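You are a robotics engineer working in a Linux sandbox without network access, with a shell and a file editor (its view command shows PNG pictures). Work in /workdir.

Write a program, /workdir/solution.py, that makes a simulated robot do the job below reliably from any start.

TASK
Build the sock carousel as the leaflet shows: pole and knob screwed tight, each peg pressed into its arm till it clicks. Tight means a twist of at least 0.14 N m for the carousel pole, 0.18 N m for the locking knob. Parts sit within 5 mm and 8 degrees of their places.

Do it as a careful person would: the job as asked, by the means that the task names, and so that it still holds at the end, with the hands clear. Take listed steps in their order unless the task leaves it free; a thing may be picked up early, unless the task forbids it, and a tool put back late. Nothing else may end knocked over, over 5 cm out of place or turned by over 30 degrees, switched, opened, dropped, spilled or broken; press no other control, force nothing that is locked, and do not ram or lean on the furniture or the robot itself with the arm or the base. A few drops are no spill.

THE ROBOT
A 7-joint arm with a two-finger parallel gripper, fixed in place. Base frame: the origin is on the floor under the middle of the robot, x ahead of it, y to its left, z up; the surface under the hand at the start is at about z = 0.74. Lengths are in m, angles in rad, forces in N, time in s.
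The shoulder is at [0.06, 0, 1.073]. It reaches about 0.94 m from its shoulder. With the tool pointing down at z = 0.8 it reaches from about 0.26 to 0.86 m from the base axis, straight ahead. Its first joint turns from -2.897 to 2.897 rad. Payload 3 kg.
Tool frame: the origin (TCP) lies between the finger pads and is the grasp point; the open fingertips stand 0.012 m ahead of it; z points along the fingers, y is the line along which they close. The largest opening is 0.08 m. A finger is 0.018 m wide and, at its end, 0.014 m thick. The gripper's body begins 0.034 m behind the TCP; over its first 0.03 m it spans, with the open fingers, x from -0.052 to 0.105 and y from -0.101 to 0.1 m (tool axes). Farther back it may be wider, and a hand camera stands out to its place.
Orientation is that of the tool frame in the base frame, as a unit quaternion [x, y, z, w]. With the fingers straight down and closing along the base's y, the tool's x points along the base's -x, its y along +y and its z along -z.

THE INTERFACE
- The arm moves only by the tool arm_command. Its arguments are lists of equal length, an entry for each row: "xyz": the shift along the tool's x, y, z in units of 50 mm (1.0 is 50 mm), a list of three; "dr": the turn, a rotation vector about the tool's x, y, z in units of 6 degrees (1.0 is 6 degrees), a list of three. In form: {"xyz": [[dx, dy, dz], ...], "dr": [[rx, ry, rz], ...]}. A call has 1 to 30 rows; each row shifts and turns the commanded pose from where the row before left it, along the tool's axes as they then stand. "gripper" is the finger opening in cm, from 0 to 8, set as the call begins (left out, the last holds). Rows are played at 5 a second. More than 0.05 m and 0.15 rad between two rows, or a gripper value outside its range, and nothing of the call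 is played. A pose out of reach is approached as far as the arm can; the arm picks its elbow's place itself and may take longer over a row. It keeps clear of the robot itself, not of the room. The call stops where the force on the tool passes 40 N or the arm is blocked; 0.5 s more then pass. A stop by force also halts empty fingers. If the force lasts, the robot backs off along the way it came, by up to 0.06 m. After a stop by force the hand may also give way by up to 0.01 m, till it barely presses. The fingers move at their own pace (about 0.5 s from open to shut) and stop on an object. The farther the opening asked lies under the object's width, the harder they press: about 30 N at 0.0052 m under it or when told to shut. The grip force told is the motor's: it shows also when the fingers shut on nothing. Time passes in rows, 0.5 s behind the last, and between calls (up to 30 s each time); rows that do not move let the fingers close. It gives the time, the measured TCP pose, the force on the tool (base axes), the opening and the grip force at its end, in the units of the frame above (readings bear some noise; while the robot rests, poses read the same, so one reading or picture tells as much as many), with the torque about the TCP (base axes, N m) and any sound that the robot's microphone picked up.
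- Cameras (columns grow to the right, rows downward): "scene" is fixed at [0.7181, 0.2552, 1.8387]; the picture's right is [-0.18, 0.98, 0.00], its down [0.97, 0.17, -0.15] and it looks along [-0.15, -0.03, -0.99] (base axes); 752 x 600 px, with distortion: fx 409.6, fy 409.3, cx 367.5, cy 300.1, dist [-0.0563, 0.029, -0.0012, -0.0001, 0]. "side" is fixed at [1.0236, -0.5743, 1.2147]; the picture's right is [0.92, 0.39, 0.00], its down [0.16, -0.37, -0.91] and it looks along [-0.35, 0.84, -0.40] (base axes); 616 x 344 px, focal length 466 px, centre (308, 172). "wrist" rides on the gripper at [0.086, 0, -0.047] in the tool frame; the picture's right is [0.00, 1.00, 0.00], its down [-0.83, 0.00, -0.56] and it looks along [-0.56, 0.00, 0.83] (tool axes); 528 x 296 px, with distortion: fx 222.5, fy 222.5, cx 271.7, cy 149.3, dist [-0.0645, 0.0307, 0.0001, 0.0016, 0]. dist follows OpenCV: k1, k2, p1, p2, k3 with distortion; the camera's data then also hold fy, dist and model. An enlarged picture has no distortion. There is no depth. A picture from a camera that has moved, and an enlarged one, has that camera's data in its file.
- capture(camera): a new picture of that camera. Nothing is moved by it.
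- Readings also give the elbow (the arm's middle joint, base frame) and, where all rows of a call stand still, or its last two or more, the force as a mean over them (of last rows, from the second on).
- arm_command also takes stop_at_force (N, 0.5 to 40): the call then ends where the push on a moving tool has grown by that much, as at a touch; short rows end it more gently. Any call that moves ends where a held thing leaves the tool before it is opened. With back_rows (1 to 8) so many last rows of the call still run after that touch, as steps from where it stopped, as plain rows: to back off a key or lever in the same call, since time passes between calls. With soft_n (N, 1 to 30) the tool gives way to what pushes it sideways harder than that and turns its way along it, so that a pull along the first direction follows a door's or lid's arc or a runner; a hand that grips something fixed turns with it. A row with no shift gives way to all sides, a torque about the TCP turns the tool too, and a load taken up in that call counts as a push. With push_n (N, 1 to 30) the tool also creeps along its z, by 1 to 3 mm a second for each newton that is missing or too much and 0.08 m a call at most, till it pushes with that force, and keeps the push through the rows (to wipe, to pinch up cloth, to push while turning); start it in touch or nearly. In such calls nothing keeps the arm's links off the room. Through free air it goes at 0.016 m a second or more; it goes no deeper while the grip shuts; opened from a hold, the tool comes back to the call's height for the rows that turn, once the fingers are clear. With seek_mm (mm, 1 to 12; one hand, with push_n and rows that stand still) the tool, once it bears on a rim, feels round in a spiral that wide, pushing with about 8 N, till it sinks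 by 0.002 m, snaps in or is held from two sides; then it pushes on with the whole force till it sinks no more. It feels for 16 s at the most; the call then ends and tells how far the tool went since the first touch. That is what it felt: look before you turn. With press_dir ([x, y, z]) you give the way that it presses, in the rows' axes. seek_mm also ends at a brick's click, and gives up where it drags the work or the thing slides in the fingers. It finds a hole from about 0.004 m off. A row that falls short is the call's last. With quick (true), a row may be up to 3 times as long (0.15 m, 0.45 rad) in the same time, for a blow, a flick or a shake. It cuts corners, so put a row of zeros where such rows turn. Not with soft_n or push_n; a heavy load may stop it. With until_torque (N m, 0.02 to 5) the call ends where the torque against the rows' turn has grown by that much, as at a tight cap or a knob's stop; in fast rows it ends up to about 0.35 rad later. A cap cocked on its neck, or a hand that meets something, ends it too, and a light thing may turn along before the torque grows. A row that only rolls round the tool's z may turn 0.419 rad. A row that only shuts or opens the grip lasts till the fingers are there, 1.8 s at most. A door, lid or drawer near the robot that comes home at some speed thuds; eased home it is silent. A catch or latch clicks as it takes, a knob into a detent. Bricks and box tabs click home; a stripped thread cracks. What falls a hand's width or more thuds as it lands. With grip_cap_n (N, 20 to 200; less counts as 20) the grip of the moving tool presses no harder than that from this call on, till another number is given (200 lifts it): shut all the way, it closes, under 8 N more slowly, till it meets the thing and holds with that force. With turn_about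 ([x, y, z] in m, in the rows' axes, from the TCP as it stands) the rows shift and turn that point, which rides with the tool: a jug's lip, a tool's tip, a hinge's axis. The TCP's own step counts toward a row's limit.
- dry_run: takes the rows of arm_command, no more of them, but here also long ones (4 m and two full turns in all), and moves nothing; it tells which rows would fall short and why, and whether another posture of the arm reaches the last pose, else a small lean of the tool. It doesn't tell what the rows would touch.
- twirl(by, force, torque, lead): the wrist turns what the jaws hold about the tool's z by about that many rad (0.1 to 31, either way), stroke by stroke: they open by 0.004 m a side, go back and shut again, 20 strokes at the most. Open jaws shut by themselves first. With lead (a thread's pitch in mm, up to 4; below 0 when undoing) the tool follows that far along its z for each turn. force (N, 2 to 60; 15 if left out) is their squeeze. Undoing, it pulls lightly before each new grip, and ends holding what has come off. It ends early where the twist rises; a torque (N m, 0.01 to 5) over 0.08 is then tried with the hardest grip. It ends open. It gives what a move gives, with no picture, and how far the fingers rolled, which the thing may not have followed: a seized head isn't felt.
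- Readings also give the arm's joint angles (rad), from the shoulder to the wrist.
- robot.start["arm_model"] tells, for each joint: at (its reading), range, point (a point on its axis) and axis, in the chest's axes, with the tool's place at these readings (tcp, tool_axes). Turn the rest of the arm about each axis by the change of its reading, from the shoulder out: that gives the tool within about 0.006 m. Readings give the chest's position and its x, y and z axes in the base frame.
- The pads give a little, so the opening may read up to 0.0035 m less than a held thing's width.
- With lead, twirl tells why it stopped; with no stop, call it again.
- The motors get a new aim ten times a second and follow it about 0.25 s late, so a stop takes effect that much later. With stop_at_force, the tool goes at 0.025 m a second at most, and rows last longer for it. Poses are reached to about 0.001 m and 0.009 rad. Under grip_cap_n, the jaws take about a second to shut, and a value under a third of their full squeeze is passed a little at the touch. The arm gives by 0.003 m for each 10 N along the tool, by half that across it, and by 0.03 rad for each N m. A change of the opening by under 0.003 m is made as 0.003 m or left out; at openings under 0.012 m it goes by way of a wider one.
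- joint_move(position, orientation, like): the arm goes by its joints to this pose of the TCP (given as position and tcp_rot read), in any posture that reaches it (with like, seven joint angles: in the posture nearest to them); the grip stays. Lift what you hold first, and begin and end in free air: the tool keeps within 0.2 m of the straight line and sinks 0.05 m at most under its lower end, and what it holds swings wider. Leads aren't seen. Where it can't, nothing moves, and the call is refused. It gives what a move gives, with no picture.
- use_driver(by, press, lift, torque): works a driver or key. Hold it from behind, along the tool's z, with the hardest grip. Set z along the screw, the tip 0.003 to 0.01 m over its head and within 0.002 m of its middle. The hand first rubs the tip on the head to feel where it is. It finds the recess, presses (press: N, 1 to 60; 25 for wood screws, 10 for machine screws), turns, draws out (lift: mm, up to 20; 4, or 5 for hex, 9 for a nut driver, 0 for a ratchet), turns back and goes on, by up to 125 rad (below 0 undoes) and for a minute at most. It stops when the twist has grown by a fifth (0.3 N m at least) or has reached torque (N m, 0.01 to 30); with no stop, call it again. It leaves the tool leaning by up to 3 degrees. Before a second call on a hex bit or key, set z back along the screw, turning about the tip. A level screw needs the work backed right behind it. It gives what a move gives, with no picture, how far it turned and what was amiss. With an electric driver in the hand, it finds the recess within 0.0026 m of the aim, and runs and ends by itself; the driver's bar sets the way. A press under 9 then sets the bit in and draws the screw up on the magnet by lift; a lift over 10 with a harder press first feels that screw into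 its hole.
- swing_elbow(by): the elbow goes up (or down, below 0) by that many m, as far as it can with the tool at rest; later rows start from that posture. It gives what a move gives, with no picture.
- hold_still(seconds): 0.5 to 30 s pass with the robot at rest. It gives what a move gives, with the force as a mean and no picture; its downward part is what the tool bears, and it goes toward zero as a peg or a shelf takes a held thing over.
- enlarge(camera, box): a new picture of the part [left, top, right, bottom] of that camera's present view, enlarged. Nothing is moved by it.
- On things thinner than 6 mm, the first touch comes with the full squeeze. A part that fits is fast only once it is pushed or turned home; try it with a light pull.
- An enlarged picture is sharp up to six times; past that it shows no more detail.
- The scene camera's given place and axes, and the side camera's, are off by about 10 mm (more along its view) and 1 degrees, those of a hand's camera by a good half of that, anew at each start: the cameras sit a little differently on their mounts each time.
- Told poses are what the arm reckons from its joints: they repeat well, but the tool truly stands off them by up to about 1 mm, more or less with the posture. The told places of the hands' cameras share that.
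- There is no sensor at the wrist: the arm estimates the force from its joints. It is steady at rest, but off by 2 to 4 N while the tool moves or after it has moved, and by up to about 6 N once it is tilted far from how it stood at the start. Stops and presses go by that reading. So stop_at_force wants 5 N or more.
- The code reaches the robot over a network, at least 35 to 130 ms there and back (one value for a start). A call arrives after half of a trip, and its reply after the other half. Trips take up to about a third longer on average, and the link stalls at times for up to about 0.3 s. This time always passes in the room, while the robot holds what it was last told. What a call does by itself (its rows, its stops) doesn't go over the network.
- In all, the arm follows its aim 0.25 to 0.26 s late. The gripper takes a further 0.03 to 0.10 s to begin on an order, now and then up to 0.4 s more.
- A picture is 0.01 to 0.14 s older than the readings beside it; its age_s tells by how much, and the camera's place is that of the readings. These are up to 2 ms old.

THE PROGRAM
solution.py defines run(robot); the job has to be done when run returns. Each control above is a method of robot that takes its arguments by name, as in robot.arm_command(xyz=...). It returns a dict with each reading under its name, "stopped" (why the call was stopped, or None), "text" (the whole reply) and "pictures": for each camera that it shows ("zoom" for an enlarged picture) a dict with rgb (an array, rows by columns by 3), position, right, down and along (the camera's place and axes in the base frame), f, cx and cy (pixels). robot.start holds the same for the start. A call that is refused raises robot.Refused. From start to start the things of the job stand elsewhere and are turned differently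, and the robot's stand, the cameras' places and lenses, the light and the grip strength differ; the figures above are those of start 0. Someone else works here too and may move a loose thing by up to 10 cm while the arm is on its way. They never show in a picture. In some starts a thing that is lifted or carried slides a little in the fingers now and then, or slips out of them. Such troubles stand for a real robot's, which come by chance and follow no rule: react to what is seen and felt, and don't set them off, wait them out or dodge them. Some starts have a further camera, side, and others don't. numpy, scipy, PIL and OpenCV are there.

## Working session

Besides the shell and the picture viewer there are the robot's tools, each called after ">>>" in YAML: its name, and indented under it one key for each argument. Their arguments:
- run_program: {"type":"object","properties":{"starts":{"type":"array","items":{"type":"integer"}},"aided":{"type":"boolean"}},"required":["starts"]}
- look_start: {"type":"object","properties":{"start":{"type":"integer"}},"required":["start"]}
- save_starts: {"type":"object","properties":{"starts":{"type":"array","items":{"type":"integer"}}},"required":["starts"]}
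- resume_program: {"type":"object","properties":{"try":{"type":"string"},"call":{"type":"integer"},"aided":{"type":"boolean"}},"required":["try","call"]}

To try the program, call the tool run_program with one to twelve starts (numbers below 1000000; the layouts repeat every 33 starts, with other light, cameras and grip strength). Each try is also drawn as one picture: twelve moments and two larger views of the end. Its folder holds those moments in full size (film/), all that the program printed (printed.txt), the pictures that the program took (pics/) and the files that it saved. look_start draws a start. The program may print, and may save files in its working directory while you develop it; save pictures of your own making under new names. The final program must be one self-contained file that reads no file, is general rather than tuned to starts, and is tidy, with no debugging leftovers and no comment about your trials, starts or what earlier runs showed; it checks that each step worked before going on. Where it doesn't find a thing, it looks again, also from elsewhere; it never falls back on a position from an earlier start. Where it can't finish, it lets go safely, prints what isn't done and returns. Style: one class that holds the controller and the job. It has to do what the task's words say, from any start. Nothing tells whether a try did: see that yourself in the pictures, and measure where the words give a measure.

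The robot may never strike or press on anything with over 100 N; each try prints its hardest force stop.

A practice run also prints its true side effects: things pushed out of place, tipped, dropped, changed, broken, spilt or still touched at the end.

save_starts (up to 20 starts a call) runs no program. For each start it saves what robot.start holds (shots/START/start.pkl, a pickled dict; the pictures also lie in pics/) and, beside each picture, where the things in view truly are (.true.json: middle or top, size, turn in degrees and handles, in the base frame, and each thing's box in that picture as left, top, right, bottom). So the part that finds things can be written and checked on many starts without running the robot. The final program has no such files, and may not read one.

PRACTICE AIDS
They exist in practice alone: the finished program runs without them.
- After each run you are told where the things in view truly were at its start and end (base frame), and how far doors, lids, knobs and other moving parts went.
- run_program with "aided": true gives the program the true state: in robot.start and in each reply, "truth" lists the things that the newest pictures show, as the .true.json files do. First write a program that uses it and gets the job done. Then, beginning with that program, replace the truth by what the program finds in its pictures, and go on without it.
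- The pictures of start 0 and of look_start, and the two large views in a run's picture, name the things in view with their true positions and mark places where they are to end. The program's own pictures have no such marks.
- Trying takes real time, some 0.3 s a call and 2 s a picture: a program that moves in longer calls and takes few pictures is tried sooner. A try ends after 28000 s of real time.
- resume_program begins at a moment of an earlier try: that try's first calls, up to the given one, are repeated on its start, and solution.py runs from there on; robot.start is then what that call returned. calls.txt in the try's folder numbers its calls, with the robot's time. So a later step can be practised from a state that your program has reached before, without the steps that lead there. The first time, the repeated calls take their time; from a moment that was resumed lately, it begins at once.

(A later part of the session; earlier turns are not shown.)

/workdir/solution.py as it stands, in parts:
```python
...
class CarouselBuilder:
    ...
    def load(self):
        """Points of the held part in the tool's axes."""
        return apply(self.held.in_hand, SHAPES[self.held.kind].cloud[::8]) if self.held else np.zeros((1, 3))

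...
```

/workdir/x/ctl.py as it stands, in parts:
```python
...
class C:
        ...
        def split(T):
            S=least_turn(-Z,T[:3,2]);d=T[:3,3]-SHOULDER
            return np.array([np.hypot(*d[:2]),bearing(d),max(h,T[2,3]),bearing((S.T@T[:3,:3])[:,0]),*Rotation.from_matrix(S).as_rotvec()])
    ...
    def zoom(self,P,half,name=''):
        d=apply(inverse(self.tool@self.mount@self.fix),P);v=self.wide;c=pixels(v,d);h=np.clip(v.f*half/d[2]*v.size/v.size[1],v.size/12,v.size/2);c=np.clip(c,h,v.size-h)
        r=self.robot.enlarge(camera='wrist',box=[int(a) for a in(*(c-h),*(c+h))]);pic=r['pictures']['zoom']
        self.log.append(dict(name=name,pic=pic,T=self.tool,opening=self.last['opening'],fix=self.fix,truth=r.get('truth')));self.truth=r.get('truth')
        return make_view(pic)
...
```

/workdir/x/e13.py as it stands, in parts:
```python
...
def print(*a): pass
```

>>> run_program:
  starts: [95,96,97,98,165,166,167,168,169,183]

```text
start 95: the program ran to its end; ended at 1190 s after 491 calls; force stops 0; side effects: none; picture: runs/064_start95/film.png
truly, at the start (base frame, m): weighted carousel foot middle [0.33, 0.571, 0.761], turned -118.0 degrees; slotted hub middle [0.605, 0.612, 0.764], turned -86.0 degrees; carousel arm middle [0.043, 0.369, 0.755], turned -5.0 degrees; carousel arm middle [0.048, 0.425, 0.755], turned -5.0 degrees; carousel arm middle [0.054, 0.481, 0.755], turned -5.0 degrees; carousel arm middle [0.059, 0.536, 0.755], turned -5.0 degrees; carousel arm middle [0.064, 0.592, 0.755], turned -5.0 degrees; carousel pole middle [0.675, 0.555, 0.759], turned 98.0 degrees; locking knob middle [0.64, 0.483, 0.76], turned -3.0 degrees; swivel peg middle [0.526, 0.398, 0.777], turned -3.0 degrees; swivel peg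 middle [0.576, 0.396, 0.777], turned -3.0 degrees; swivel peg middle [0.652, 0.415, 0.752], turned 166.0 degrees; swivel peg middle [0.725, 0.429, 0.752], turned 62.0 degrees; swivel peg middle [0.772, 0.538, 0.755], turned -4.0 degrees; green arm tray middle [0.054, 0.481, 0.746], turned -5.0 degrees
truly, at the end (base frame, m): weighted carousel foot middle [0.331, 0.57, 0.761], turned -131.0 degrees; slotted hub middle [0.331, 0.57, 0.91], turned -125.0 degrees; carousel arm middle [0.284, 0.502, 0.904], turned -124.0 degrees; carousel arm middle [0.382, 0.505, 0.904], turned -52.0 degrees; carousel arm middle [0.252, 0.593, 0.904], turned 164.0 degrees; carousel arm middle [0.408, 0.598, 0.904], turned 20.0 degrees; carousel arm middle [0.328, 0.652, 0.904], turned 93.0 degrees; carousel pole middle [0.331, 0.57, 0.856], turned -13.0 degrees; locking knob middle [0.331, 0.57, 0.933], turned -176.0 degrees; swivel peg middle [0.459, 0.617, 0.885], turned 92.0 degrees; swivel peg middle [0.325, 0.706, 0.885], turned -91.0 degrees; swivel peg middle [0.199, 0.607, 0.885], turned -91.0 degrees; swivel peg middle [0.415, 0.462, 0.885], turned 30.0 degrees; swivel peg middle [0.254, 0.457, 0.885], turned -64.0 degrees
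The carousel is built.

start 96: the program ran to its end; ended at 1133 s after 496 calls; force stops 0; side effects: none; picture: runs/064_start96/film.png
truly, at the start (base frame, m): weighted carousel foot middle [0.564, 0.202, 0.761], turned -91.0 degrees; slotted hub middle [0.772, 0.085, 0.764], turned -44.0 degrees; carousel arm middle [0.325, 0.33, 0.755], turned -49.0 degrees; carousel arm middle [0.368, 0.367, 0.755], turned -49.0 degrees; carousel arm middle [0.41, 0.404, 0.755], turned -49.0 degrees; carousel arm middle [0.452, 0.44, 0.755], turned -49.0 degrees; carousel arm middle [0.494, 0.477, 0.755], turned -49.0 degrees; carousel pole middle [0.822, 0.013, 0.759], turned 173.0 degrees; locking knob middle [0.734, -0.05, 0.76], turned -75.0 degrees; swivel peg middle [0.604, -0.017, 0.777], turned -44.0 degrees; swivel peg middle [0.64, -0.051, 0.777], turned -44.0 degrees; swivel peg middle [0.692, -0.149, 0.757], turned 46.0 degrees; swivel peg middle [0.796, -0.097, 0.752], turned -126.0 degrees; swivel peg middle [0.838, -0.038, 0.752], turned 27.0 degrees; green arm tray middle [0.41, 0.404, 0.746], turned -49.0 degrees
truly, at the end (base frame, m): weighted carousel foot middle [0.505, 0.153, 0.761], turned -92.0 degrees; slotted hub middle [0.505, 0.153, 0.91], turned -12.0 degrees; carousel arm middle [0.513, 0.071, 0.904], turned -84.0 degrees; carousel arm middle [0.43, 0.12, 0.904], turned -156.0 degrees; carousel arm middle [0.45, 0.214, 0.904], turned 132.0 degrees; carousel arm middle [0.585, 0.137, 0.904], turned -11.0 degrees; carousel arm middle [0.546, 0.224, 0.904], turned 60.0 degrees; carousel pole middle [0.505, 0.153, 0.856], turned 13.0 degrees; locking knob middle [0.505, 0.153, 0.933], turned 26.0 degrees; swivel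 peg middle [0.574, 0.271, 0.885], turned -114.0 degrees; swivel peg middle [0.639, 0.126, 0.885], turned 22.0 degrees; swivel peg middle [0.38, 0.098, 0.885], turned -82.0 degrees; swivel peg middle [0.414, 0.255, 0.885], turned 58.0 degrees; swivel peg middle [0.518, 0.017, 0.885], turned 0.0 degrees
The carousel is built.

start 97: the program ran to its end; ended at 1011 s after 458 calls; force stops 0; side effects: none; picture: runs/064_start97/film.png
truly, at the start (base frame, m): weighted carousel foot middle [0.422, 0.465, 0.761], turned 53.0 degrees; slotted hub middle [0.614, 0.488, 0.76], turned 110.0 degrees; carousel arm middle [0.081, 0.577, 0.755], turned -51.0 degrees; carousel arm middle [0.125, 0.611, 0.755], turned -51.0 degrees; carousel arm middle [0.169, 0.646, 0.755], turned -51.0 degrees; carousel arm middle [0.213, 0.681, 0.755], turned -51.0 degrees; carousel arm middle [0.256, 0.716, 0.755], turned -51.0 degrees; carousel pole middle [0.716, 0.278, 0.759], turned 33.0 degrees; locking knob middle [0.688, 0.212, 0.76], turned -137.0 degrees; swivel peg middle [0.521, 0.241, 0.777], turned -41.0 degrees; swivel peg middle [0.558, 0.208, 0.777], turned -41.0 degrees; swivel peg middle [0.596, 0.175, 0.777], turned -41.0 degrees; swivel peg middle [0.763, 0.188, 0.757], turned 139.0 degrees; swivel peg middle [0.63, 0.24, 0.752], turned 105.0 degrees; green arm tray middle [0.169, 0.646, 0.746], turned -51.0 degrees
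truly, at the end (base frame, m): weighted carousel foot middle [0.422, 0.463, 0.761], turned 50.0 degrees; slotted hub middle [0.422, 0.463, 0.91], turned -126.0 degrees; carousel arm middle [0.374, 0.396, 0.904], turned -125.0 degrees; carousel arm middle [0.344, 0.488, 0.904], turned 162.0 degrees; carousel arm middle [0.471, 0.397, 0.904], turned -53.0 degrees; carousel arm middle [0.422, 0.545, 0.904], turned 90.0 degrees; carousel arm middle [0.5, 0.489, 0.904], turned 19.0 degrees; carousel pole middle [0.422, 0.463, 0.856], turned -3.0 degrees; locking knob middle [0.422, 0.463, 0.933], turned 116.0 degrees; swivel peg middle [0.422, 0.599, 0.885], turned -93.0 degrees; swivel peg middle [0.551, 0.506, 0.885], turned 154.0 degrees; swivel peg middle [0.504, 0.353, 0.885], turned 95.0 degrees; swivel peg middle [0.292, 0.504, 0.885], turned 70.0 degrees; swivel peg middle [0.343, 0.352, 0.885], turned -22.0 degrees
The carousel is built.

start 98: the program ran to its end; ended at 968 s after 437 calls; force stops 0; side effects: none; picture: runs/064_start98/film.png
truly, at the start (base frame, m): weighted carousel foot middle [0.332, 0.493, 0.761], turned -168.0 degrees; slotted hub middle [0.562, 0.423, 0.764], turned -32.0 degrees; carousel arm middle [0.046, 0.539, 0.755], turned -27.0 degrees; carousel arm middle [0.071, 0.589, 0.755], turned -27.0 degrees; carousel arm middle [0.097, 0.639, 0.755], turned -27.0 degrees; carousel arm middle [0.122, 0.689, 0.755], turned -27.0 degrees; carousel arm middle [0.147, 0.739, 0.755], turned -27.0 degrees; carousel pole middle [0.672, 0.372, 0.83], turned -32.0 degrees; locking knob middle [0.589, 0.267, 0.76], turned -4.0 degrees; swivel peg middle [0.42, 0.288, 0.777], turned -32.0 degrees; swivel peg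 middle [0.462, 0.261, 0.777], turned -32.0 degrees; swivel peg middle [0.634, 0.338, 0.752], turned 98.0 degrees; swivel peg middle [0.677, 0.239, 0.749], turned -43.0 degrees; swivel peg middle [0.673, 0.18, 0.749], turned 179.0 degrees; green peg tray middle [0.56, 0.324, 0.767], turned -32.0 degrees
truly, at the end (base frame, m): weighted carousel foot middle [0.33, 0.494, 0.761], turned -170.0 degrees; slotted hub middle [0.33, 0.494, 0.91], turned 175.0 degrees; carousel arm middle [0.248, 0.499, 0.904], turned 177.0 degrees; carousel arm middle [0.298, 0.418, 0.904], turned -113.0 degrees; carousel arm middle [0.401, 0.535, 0.904], turned 30.0 degrees; carousel arm middle [0.392, 0.44, 0.904], turned -41.0 degrees; carousel arm middle [0.312, 0.574, 0.904], turned 103.0 degrees; carousel pole middle [0.33, 0.494, 0.856], turned -109.0 degrees; locking knob middle [0.33, 0.494, 0.933], turned 30.0 degrees; swivel peg middle [0.3, 0.627, 0.885], turned -139.0 degrees; swivel peg middle [0.448, 0.562, 0.885], turned -11.0 degrees; swivel peg middle [0.193, 0.502, 0.885], turned 82.0 degrees; swivel peg middle [0.277, 0.368, 0.885], turned 66.0 degrees; swivel peg middle [0.433, 0.404, 0.885], turned 70.0 degrees
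The carousel is built.

start 165: the program ran to its end; ended at 1445 s after 534 calls; force stops 0; side effects: none; picture: runs/064_start165/film.png
truly, at the start (base frame, m): weighted carousel foot middle [0.609, 0.243, 0.761], turned -83.0 degrees; slotted hub middle [0.846, 0.159, 0.764], turned 114.0 degrees; carousel arm middle [0.318, 0.336, 0.755], turned -30.0 degrees; carousel arm middle [0.346, 0.384, 0.755], turned -30.0 degrees; carousel arm middle [0.374, 0.433, 0.755], turned -30.0 degrees; carousel arm middle [0.403, 0.481, 0.755], turned -30.0 degrees; carousel arm middle [0.431, 0.529, 0.755], turned -30.0 degrees; carousel pole middle [0.923, 0.125, 0.759], turned -148.0 degrees; locking knob middle [0.859, 0.041, 0.76], turned -36.0 degrees; swivel peg middle [0.717, 0.033, 0.777], turned -36.0 degrees; swivel peg middle [0.758, 0.003, 0.777], turned -36.0 degrees; swivel peg middle [0.916, 0.002, 0.752], turned -105.0 degrees; swivel peg middle [0.865, -0.028, 0.752], turned 61.0 degrees; swivel peg middle [0.947, 0.05, 0.752], turned -22.0 degrees; green arm tray middle [0.374, 0.433, 0.746], turned -30.0 degrees
truly, at the end (base frame, m): weighted carousel foot middle [0.568, 0.204, 0.761], turned -97.0 degrees; slotted hub middle [0.568, 0.204, 0.91], turned -89.0 degrees; carousel arm middle [0.518, 0.269, 0.904], turned 128.0 degrees; carousel arm middle [0.491, 0.177, 0.904], turned -161.0 degrees; carousel arm middle [0.647, 0.18, 0.904], turned -16.0 degrees; carousel arm middle [0.569, 0.121, 0.904], turned -89.0 degrees; carousel arm middle [0.616, 0.271, 0.904], turned 55.0 degrees; carousel pole middle [0.568, 0.204, 0.856], turned -30.0 degrees; locking knob middle [0.568, 0.204, 0.933], turned 98.0 degrees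; swivel peg middle [0.699, 0.165, 0.885], turned -41.0 degrees; swivel peg middle [0.647, 0.315, 0.885], turned 49.0 degrees; swivel peg middle [0.485, 0.312, 0.885], turned 68.0 degrees; swivel peg middle [0.439, 0.159, 0.885], turned -89.0 degrees; swivel peg middle [0.57, 0.067, 0.885], turned 17.0 degrees; green peg tray middle [0.86, 0.058, 0.767], turned -36.0 degrees
The carousel is built.

start 166: the program ran to its end; ended at 1416 s after 520 calls; force stops 0; side effects: none; picture: runs/064_start166/film.png
truly, at the start (base frame, m): weighted carousel foot middle [0.304, 0.587, 0.761], turned 112.0 degrees; slotted hub middle [0.569, 0.587, 0.764], turned -36.0 degrees; carousel arm middle [0.002, 0.473, 0.755], turned -14.0 degrees; carousel arm middle [0.016, 0.528, 0.755], turned -14.0 degrees; carousel arm middle [0.029, 0.582, 0.755], turned -14.0 degrees; carousel arm middle [0.043, 0.636, 0.755], turned -14.0 degrees; carousel arm middle [0.057, 0.691, 0.755], turned -14.0 degrees; carousel pole middle [0.663, 0.561, 0.759], turned -149.0 degrees; locking knob middle [0.629, 0.5, 0.76], turned -17.0 degrees; swivel peg middle [0.498, 0.446, 0.777], turned -17.0 degrees; swivel peg middle [0.546, 0.431, 0.777], turned -17.0 degrees; swivel peg middle [0.703, 0.483, 0.752], turned 169.0 degrees; swivel peg middle [0.594, 0.453, 0.753], turned 96.0 degrees; swivel peg middle [0.604, 0.4, 0.753], turned 45.0 degrees
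truly, at the end (base frame, m): weighted carousel foot middle [0.305, 0.587, 0.761], turned 110.0 degrees; slotted hub middle [0.305, 0.587, 0.91], turned 42.0 degrees; carousel arm middle [0.288, 0.506, 0.904], turned -101.0 degrees; carousel arm middle [0.377, 0.546, 0.904], turned -29.0 degrees; carousel arm middle [0.271, 0.662, 0.904], turned 114.0 degrees; carousel arm middle [0.223, 0.578, 0.904], turned -173.0 degrees; carousel arm middle [0.366, 0.642, 0.904], turned 42.0 degrees; carousel pole middle [0.305, 0.587, 0.856], turned -2.0 degrees; locking knob middle [0.305, 0.587, 0.933], turned 150.0 degrees; swivel peg middle [0.249, 0.711, 0.885], turned -129.0 degrees; swivel peg middle [0.406, 0.678, 0.885], turned 153.0 degrees; swivel peg middle [0.424, 0.52, 0.885], turned -18.0 degrees; swivel peg middle [0.169, 0.571, 0.885], turned 113.0 degrees; swivel peg middle [0.278, 0.453, 0.885], turned 50.0 degrees
The carousel is built.

start 167: the program ran to its end; ended at 1162 s after 475 calls; force stops 0; side effects: none; picture: runs/064_start167/film.png
truly, at the start (base frame, m): weighted carousel foot middle [0.344, 0.492, 0.761], turned -91.0 degrees; slotted hub middle [0.526, 0.572, 0.76], turned -24.0 degrees; carousel arm middle [0.053, 0.414, 0.755], turned -3.0 degrees; carousel arm middle [0.056, 0.47, 0.755], turned -3.0 degrees; carousel arm middle [0.059, 0.525, 0.755], turned -3.0 degrees; carousel arm middle [0.062, 0.581, 0.755], turned -3.0 degrees; carousel arm middle [0.064, 0.637, 0.755], turned -3.0 degrees; carousel pole middle [0.733, 0.461, 0.759], turned 150.0 degrees; locking knob middle [0.779, 0.391, 0.76], turned -101.0 degrees; swivel peg middle [0.573, 0.322, 0.777], turned -9.0 degrees; swivel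 peg middle [0.622, 0.314, 0.777], turned -9.0 degrees; swivel peg middle [0.708, 0.413, 0.752], turned 24.0 degrees; swivel peg middle [0.752, 0.338, 0.752], turned 2.0 degrees; swivel peg middle [0.702, 0.352, 0.752], turned 34.0 degrees
truly, at the end (base frame, m): weighted carousel foot middle [0.344, 0.493, 0.761], turned -92.0 degrees; slotted hub middle [0.344, 0.493, 0.91], turned 97.0 degrees; carousel arm middle [0.263, 0.508, 0.904], turned 170.0 degrees; carousel arm middle [0.305, 0.421, 0.904], turned -119.0 degrees; carousel arm middle [0.333, 0.574, 0.904], turned 98.0 degrees; carousel arm middle [0.401, 0.434, 0.904], turned -46.0 degrees; carousel arm middle [0.418, 0.529, 0.904], turned 27.0 degrees; carousel pole middle [0.344, 0.493, 0.856], turned 15.0 degrees; locking knob middle [0.344, 0.493, 0.933], turned 122.0 degrees; swivel peg middle [0.326, 0.628, 0.885], turned -177.0 degrees; swivel peg middle [0.466, 0.554, 0.885], turned -35.0 degrees; swivel peg middle [0.438, 0.394, 0.885], turned -24.0 degrees; swivel peg middle [0.279, 0.373, 0.885], turned 2.0 degrees; swivel peg middle [0.209, 0.518, 0.885], turned 64.0 degrees
The carousel is built.

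start 168: the program ran to its end; ended at 1088 s after 450 calls; force stops 0; side effects: none; picture: runs/064_start168/film.png
truly, at the start (base frame, m): weighted carousel foot middle [0.442, 0.372, 0.761], turned 133.0 degrees; slotted hub middle [0.669, 0.248, 0.764], turned -50.0 degrees; carousel arm middle [0.212, 0.47, 0.755], turned -33.0 degrees; carousel arm middle [0.242, 0.516, 0.755], turned -33.0 degrees; carousel arm middle [0.273, 0.563, 0.755], turned -33.0 degrees; carousel arm middle [0.304, 0.61, 0.755], turned -33.0 degrees; carousel arm middle [0.334, 0.657, 0.755], turned -33.0 degrees; carousel pole middle [0.743, 0.141, 0.759], turned 96.0 degrees; locking knob middle [0.631, 0.138, 0.76], turned -50.0 degrees; swivel peg middle [0.491, 0.164, 0.777], turned -50.0 degrees; swivel peg middle [0.524, 0.125, 0.777], turned -50.0 degrees; swivel peg middle [0.685, 0.178, 0.752], turned 118.0 degrees; swivel peg middle [0.63, 0.063, 0.752], turned 122.0 degrees; swivel peg middle [0.665, 0.056, 0.753], turned 154.0 degrees; green peg tray middle [0.636, 0.155, 0.767], turned -50.0 degrees; green arm tray middle [0.273, 0.563, 0.746], turned -33.0 degrees
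truly, at the end (base frame, m): weighted carousel foot middle [0.445, 0.368, 0.761], turned 126.0 degrees; slotted hub middle [0.445, 0.368, 0.91], turned 83.0 degrees; carousel arm middle [0.484, 0.296, 0.904], turned -61.0 degrees; carousel arm middle [0.455, 0.45, 0.904], turned 83.0 degrees; carousel arm middle [0.526, 0.384, 0.904], turned 11.0 degrees; carousel arm middle [0.388, 0.309, 0.904], turned -134.0 degrees; carousel arm middle [0.37, 0.403, 0.904], turned 155.0 degrees; carousel pole middle [0.445, 0.368, 0.856], turned 24.0 degrees; locking knob middle [0.445, 0.368, 0.933], turned 72.0 degrees; swivel peg middle [0.462, 0.504, 0.885], turned -160.0 degrees; swivel peg middle [0.579, 0.395, 0.885], turned -23.0 degrees; swivel peg middle [0.321, 0.426, 0.885], turned 54.0 degrees; swivel peg middle [0.35, 0.27, 0.885], turned -61.0 degrees; swivel peg middle [0.511, 0.249, 0.885], turned -111.0 degrees
The carousel is built.

start 169: the program ran to its end; ended at 2218 s after 638 calls; force stops 0; side effects: none; picture: runs/064_start169/film.png
truly, at the start (base frame, m): weighted carousel foot middle [0.479, 0.314, 0.761], turned -95.0 degrees; slotted hub middle [0.684, 0.193, 0.764], turned 63.0 degrees; carousel arm middle [0.146, 0.358, 0.755], turned -40.0 degrees; carousel arm middle [0.182, 0.401, 0.755], turned -40.0 degrees; carousel arm middle [0.218, 0.443, 0.755], turned -40.0 degrees; carousel arm middle [0.254, 0.486, 0.755], turned -40.0 degrees; carousel arm middle [0.29, 0.529, 0.755], turned -40.0 degrees; carousel pole middle [0.745, 0.12, 0.759], turned 38.0 degrees; locking knob middle [0.655, 0.078, 0.76], turned -113.0 degrees; swivel peg middle [0.524, 0.094, 0.777], turned -33.0 degrees; swivel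 peg middle [0.566, 0.066, 0.777], turned -33.0 degrees; swivel peg middle [0.731, -0.016, 0.76], turned -128.0 degrees; swivel peg middle [0.687, 0.004, 0.752], turned -72.0 degrees; swivel peg middle [0.757, 0.025, 0.759], turned -138.0 degrees; green arm tray middle [0.218, 0.444, 0.746], turned -40.0 degrees
truly, at the end (base frame, m): weighted carousel foot middle [0.479, 0.314, 0.761], turned -103.0 degrees; slotted hub middle [0.479, 0.314, 0.91], turned -149.0 degrees; carousel arm middle [0.408, 0.273, 0.904], turned -150.0 degrees; carousel arm middle [0.418, 0.37, 0.904], turned 137.0 degrees; carousel arm middle [0.513, 0.389, 0.904], turned 65.0 degrees; carousel arm middle [0.56, 0.305, 0.904], turned -7.0 degrees; carousel arm middle [0.495, 0.234, 0.904], turned -79.0 degrees; carousel pole middle [0.479, 0.314, 0.856], turned 23.0 degrees; locking knob middle [0.479, 0.314, 0.933], turned -159.0 degrees; swivel peg middle [0.535, 0.439, 0.885], turned -32.0 degrees; swivel peg middle [0.615, 0.299, 0.885], turned -14.0 degrees; swivel peg middle [0.505, 0.18, 0.885], turned 20.0 degrees; swivel peg middle [0.36, 0.246, 0.885], turned 42.0 degrees; swivel peg middle [0.378, 0.407, 0.885], turned -6.0 degrees
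The carousel is built.

start 183: the program ran to its end; ended at 1196 s after 465 calls; force stops 0; side effects: none; picture: runs/064_start183/film.png
truly, at the start (base frame, m): weighted carousel foot middle [0.576, 0.136, 0.761], turned 119.0 degrees; slotted hub middle [0.752, 0.024, 0.764], turned -139.0 degrees; carousel arm middle [0.308, 0.236, 0.755], turned -55.0 degrees; carousel arm middle [0.354, 0.268, 0.755], turned -55.0 degrees; carousel arm middle [0.4, 0.3, 0.755], turned -55.0 degrees; carousel arm middle [0.445, 0.333, 0.755], turned -55.0 degrees; carousel arm middle [0.491, 0.365, 0.755], turned -55.0 degrees; carousel pole middle [0.853, -0.104, 0.76], turned -70.0 degrees; locking knob middle [0.755, -0.148, 0.76], turned 137.0 degrees; swivel peg middle [0.602, -0.102, 0.777], turned -47.0 degrees; swivel peg middle [0.637, -0.139, 0.777], turned -47.0 degrees; swivel peg middle [0.654, -0.201, 0.757], turned 44.0 degrees; swivel peg middle [0.931, -0.172, 0.749], turned 159.0 degrees; swivel peg middle [0.773, -0.082, 0.752], turned 164.0 degrees; green peg tray middle [0.747, -0.103, 0.767], turned -47.0 degrees
truly, at the end (base frame, m): weighted carousel foot middle [0.576, 0.137, 0.761], turned 116.0 degrees; slotted hub middle [0.576, 0.136, 0.91], turned 129.0 degrees; carousel arm middle [0.499, 0.106, 0.904], turned -158.0 degrees; carousel arm middle [0.523, 0.2, 0.904], turned 130.0 degrees; carousel arm middle [0.655, 0.116, 0.904], turned -14.0 degrees; carousel arm middle [0.579, 0.054, 0.904], turned -88.0 degrees; carousel arm middle [0.62, 0.206, 0.904], turned 58.0 degrees; carousel pole middle [0.576, 0.137, 0.856], turned -3.0 degrees; locking knob middle [0.576, 0.137, 0.933], turned 93.0 degrees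; swivel peg middle [0.649, 0.252, 0.885], turned 97.0 degrees; swivel peg middle [0.708, 0.103, 0.885], turned 1.0 degrees; swivel peg middle [0.449, 0.086, 0.885], turned -95.0 degrees; swivel peg middle [0.581, 0.0, 0.885], turned 14.0 degrees; swivel peg middle [0.488, 0.241, 0.885], turned 47.0 degrees
The carousel is built.
```

```bash
cd /workdir && cmp solution.py runs/064_start183/solution.py && echo same && cat > /tmp/w.py <<'E'
import json,glob,numpy as np,cv2
ims=[]
def add(f,t):
    im=cv2.resize(cv2.imread(f),(264,148),interpolation=cv2.INTER_AREA);cv2.putText(im,t,(3,14),0,.45,(0,255,255),2);ims.append(im)
for s in (95,96,97,98,165,166,167,168,169,183):
    calls=[l.split() for l in open(f'/workdir/runs/064_start{s}/calls.txt')];out=[]
    en=[k for k,c in enumerate(calls) if c[3]=='enlarge']
    for k,f in zip(en,sorted(glob.glob(f'/workdir/runs/064_start{s}/pics/*zoom.json'))):
        j=json.load(open(f));p=np.array(j['position']);a=np.array(j['along'])
        ray=a+np.array(j['right'])*(264-j['cx'])/j['f']+np.array(j['down'])*(148-j['cy'])/j['f']
        sight=a-0.08*np.array(j['down']);sight/=np.linalg.norm(sight);d=(0.74-p[2])/sight[2]
        if k>22 and calls[k-1][3]!='enlarge' and j['f']<285 and min(abs(d-0.36*q) for q in (1,.85,1.2))<0.0025:
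            out.append(f[-13:-10]);add(f[:-4]+'png','%d:%s t%s'%(s,f[-13:-10],calls[k][1][:-2]))
    print(s,*out)
ims=ims[:36];ims+=[ims[0]*0]*(-len(ims)%6)
for s in (96,165):
    for f in sorted(glob.glob(f'/workdir/runs/064_start{s}/film/*'))[:3]: add(f,'%d %s'%(s,f.split('_')[-1][:-4]))
cv2.imwrite('/workdir/v/a.png',np.vstack([np.hstack(ims[k:k+6]) for k in range(0,len(ims),6)]))
E
python3 /tmp/w.py
```

```text
same
95 499 502
96 230
97 324
98
165
166 503 513
167
168
169 541 579 607 618 638 653
183
```

View /workdir/v/a.png

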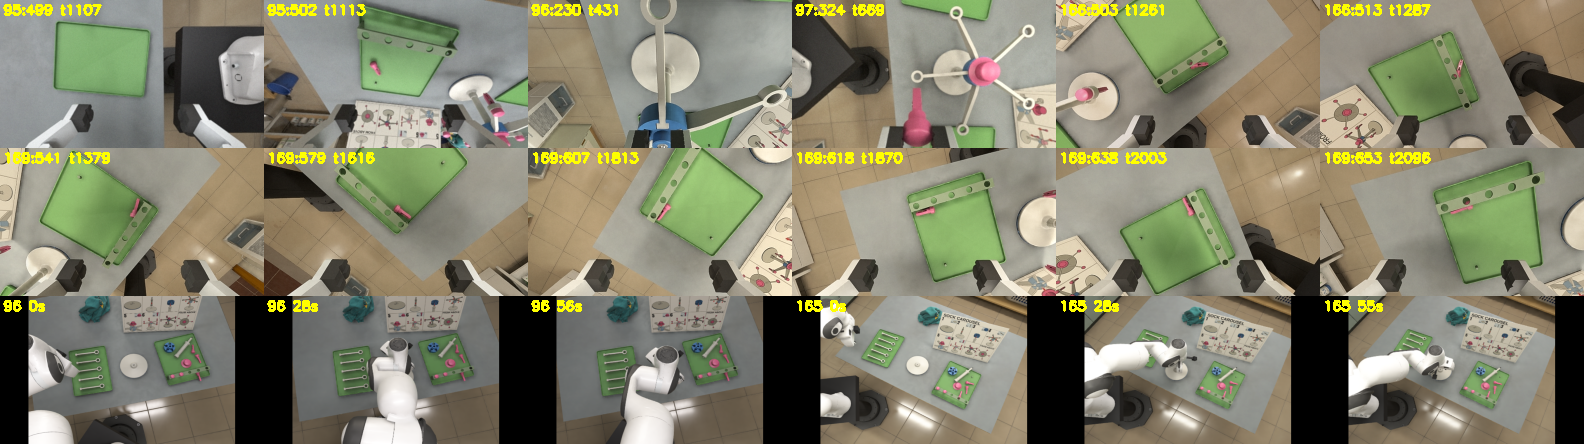

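```bash
cd /workdir && cat > /tmp/w2.py <<'E'
import glob,numpy as np,cv2
rows=[]
for s,n in ((95,499),(96,230),(97,324),(166,503),(169,541),(169,579),(169,618),(169,653)):
    fs=sorted(glob.glob(f'/workdir/runs/064_start{s}/pics/*zoom.png'));k=[int(f[-12:-9]) for f in fs].index(n);ims=[]
    for f in fs[k-3:k+3]:
        im=cv2.resize(cv2.imread(f),(264,148),interpolation=cv2.INTER_AREA);cv2.putText(im,'%d:%s'%(s,f[-12:-9]),(3,14),0,.45,(0,255,255),2);ims.append(im)
    rows.append(np.hstack(ims))
cv2.imwrite('/workdir/v/b.png',np.vstack(rows))
E
python3 /tmp/w2.py
```

```text
(no output)
```

View /workdir/v/b.png

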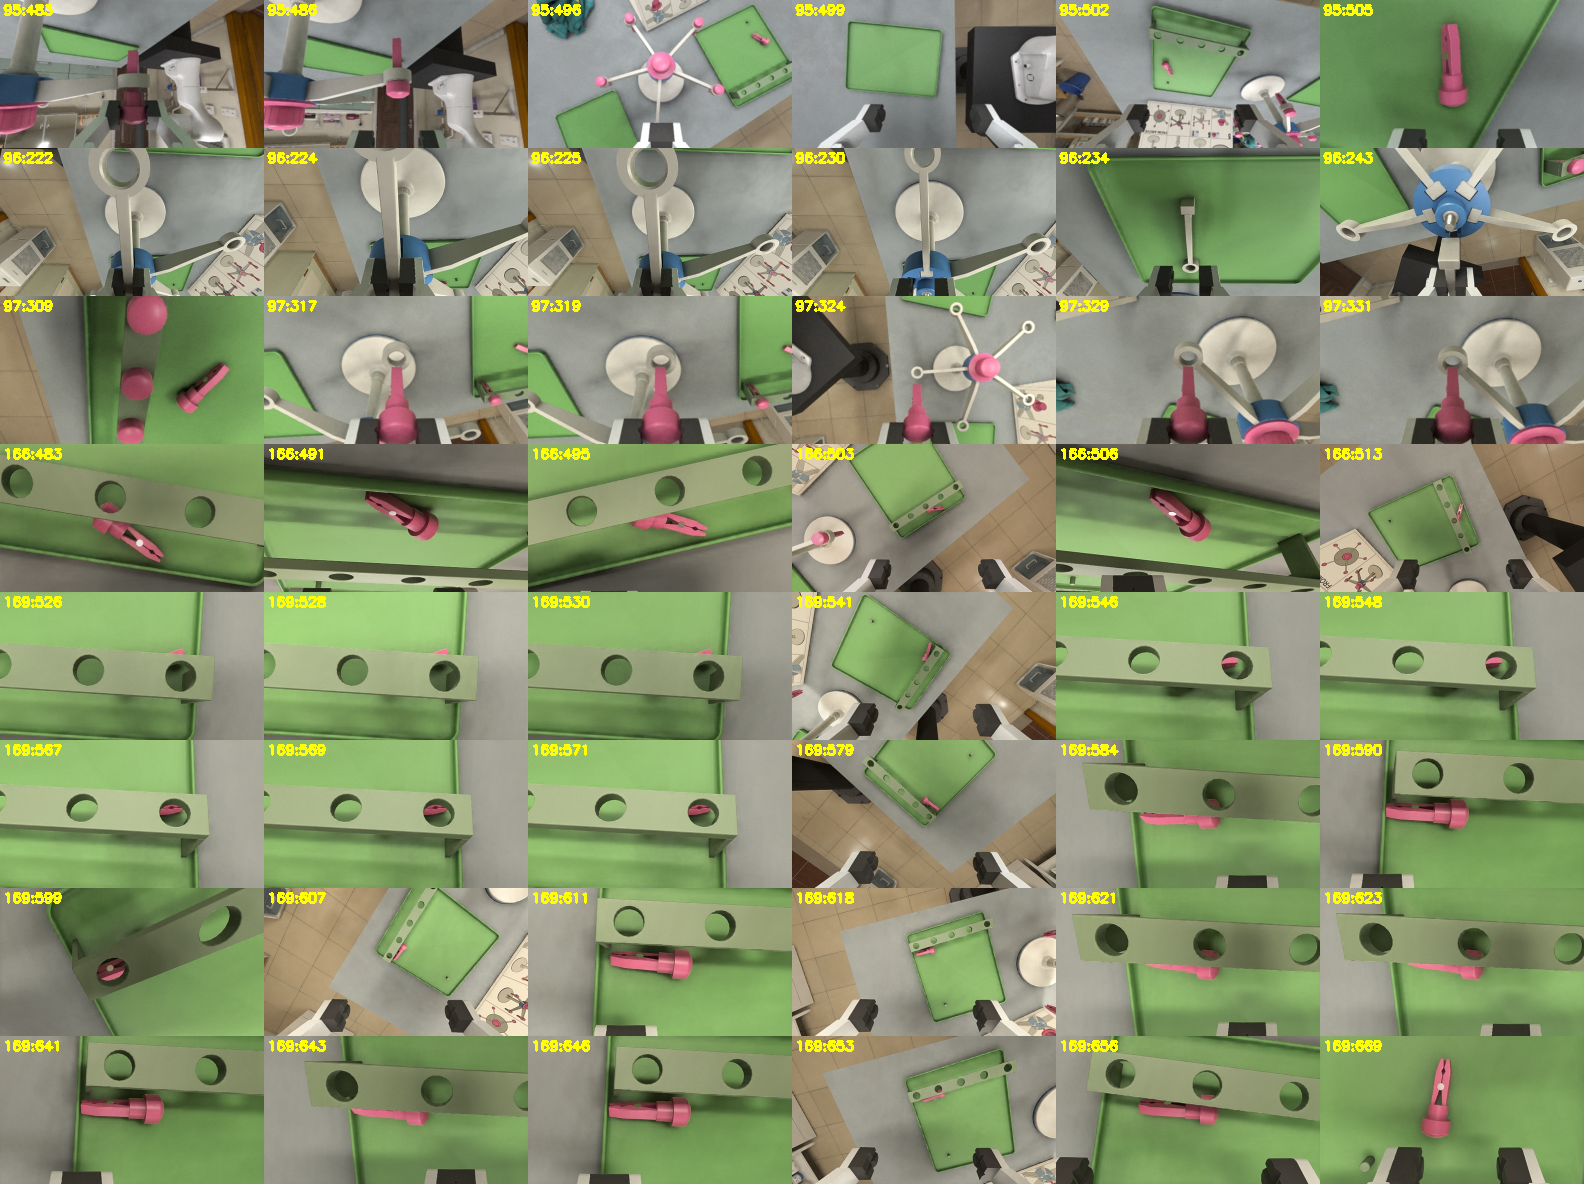

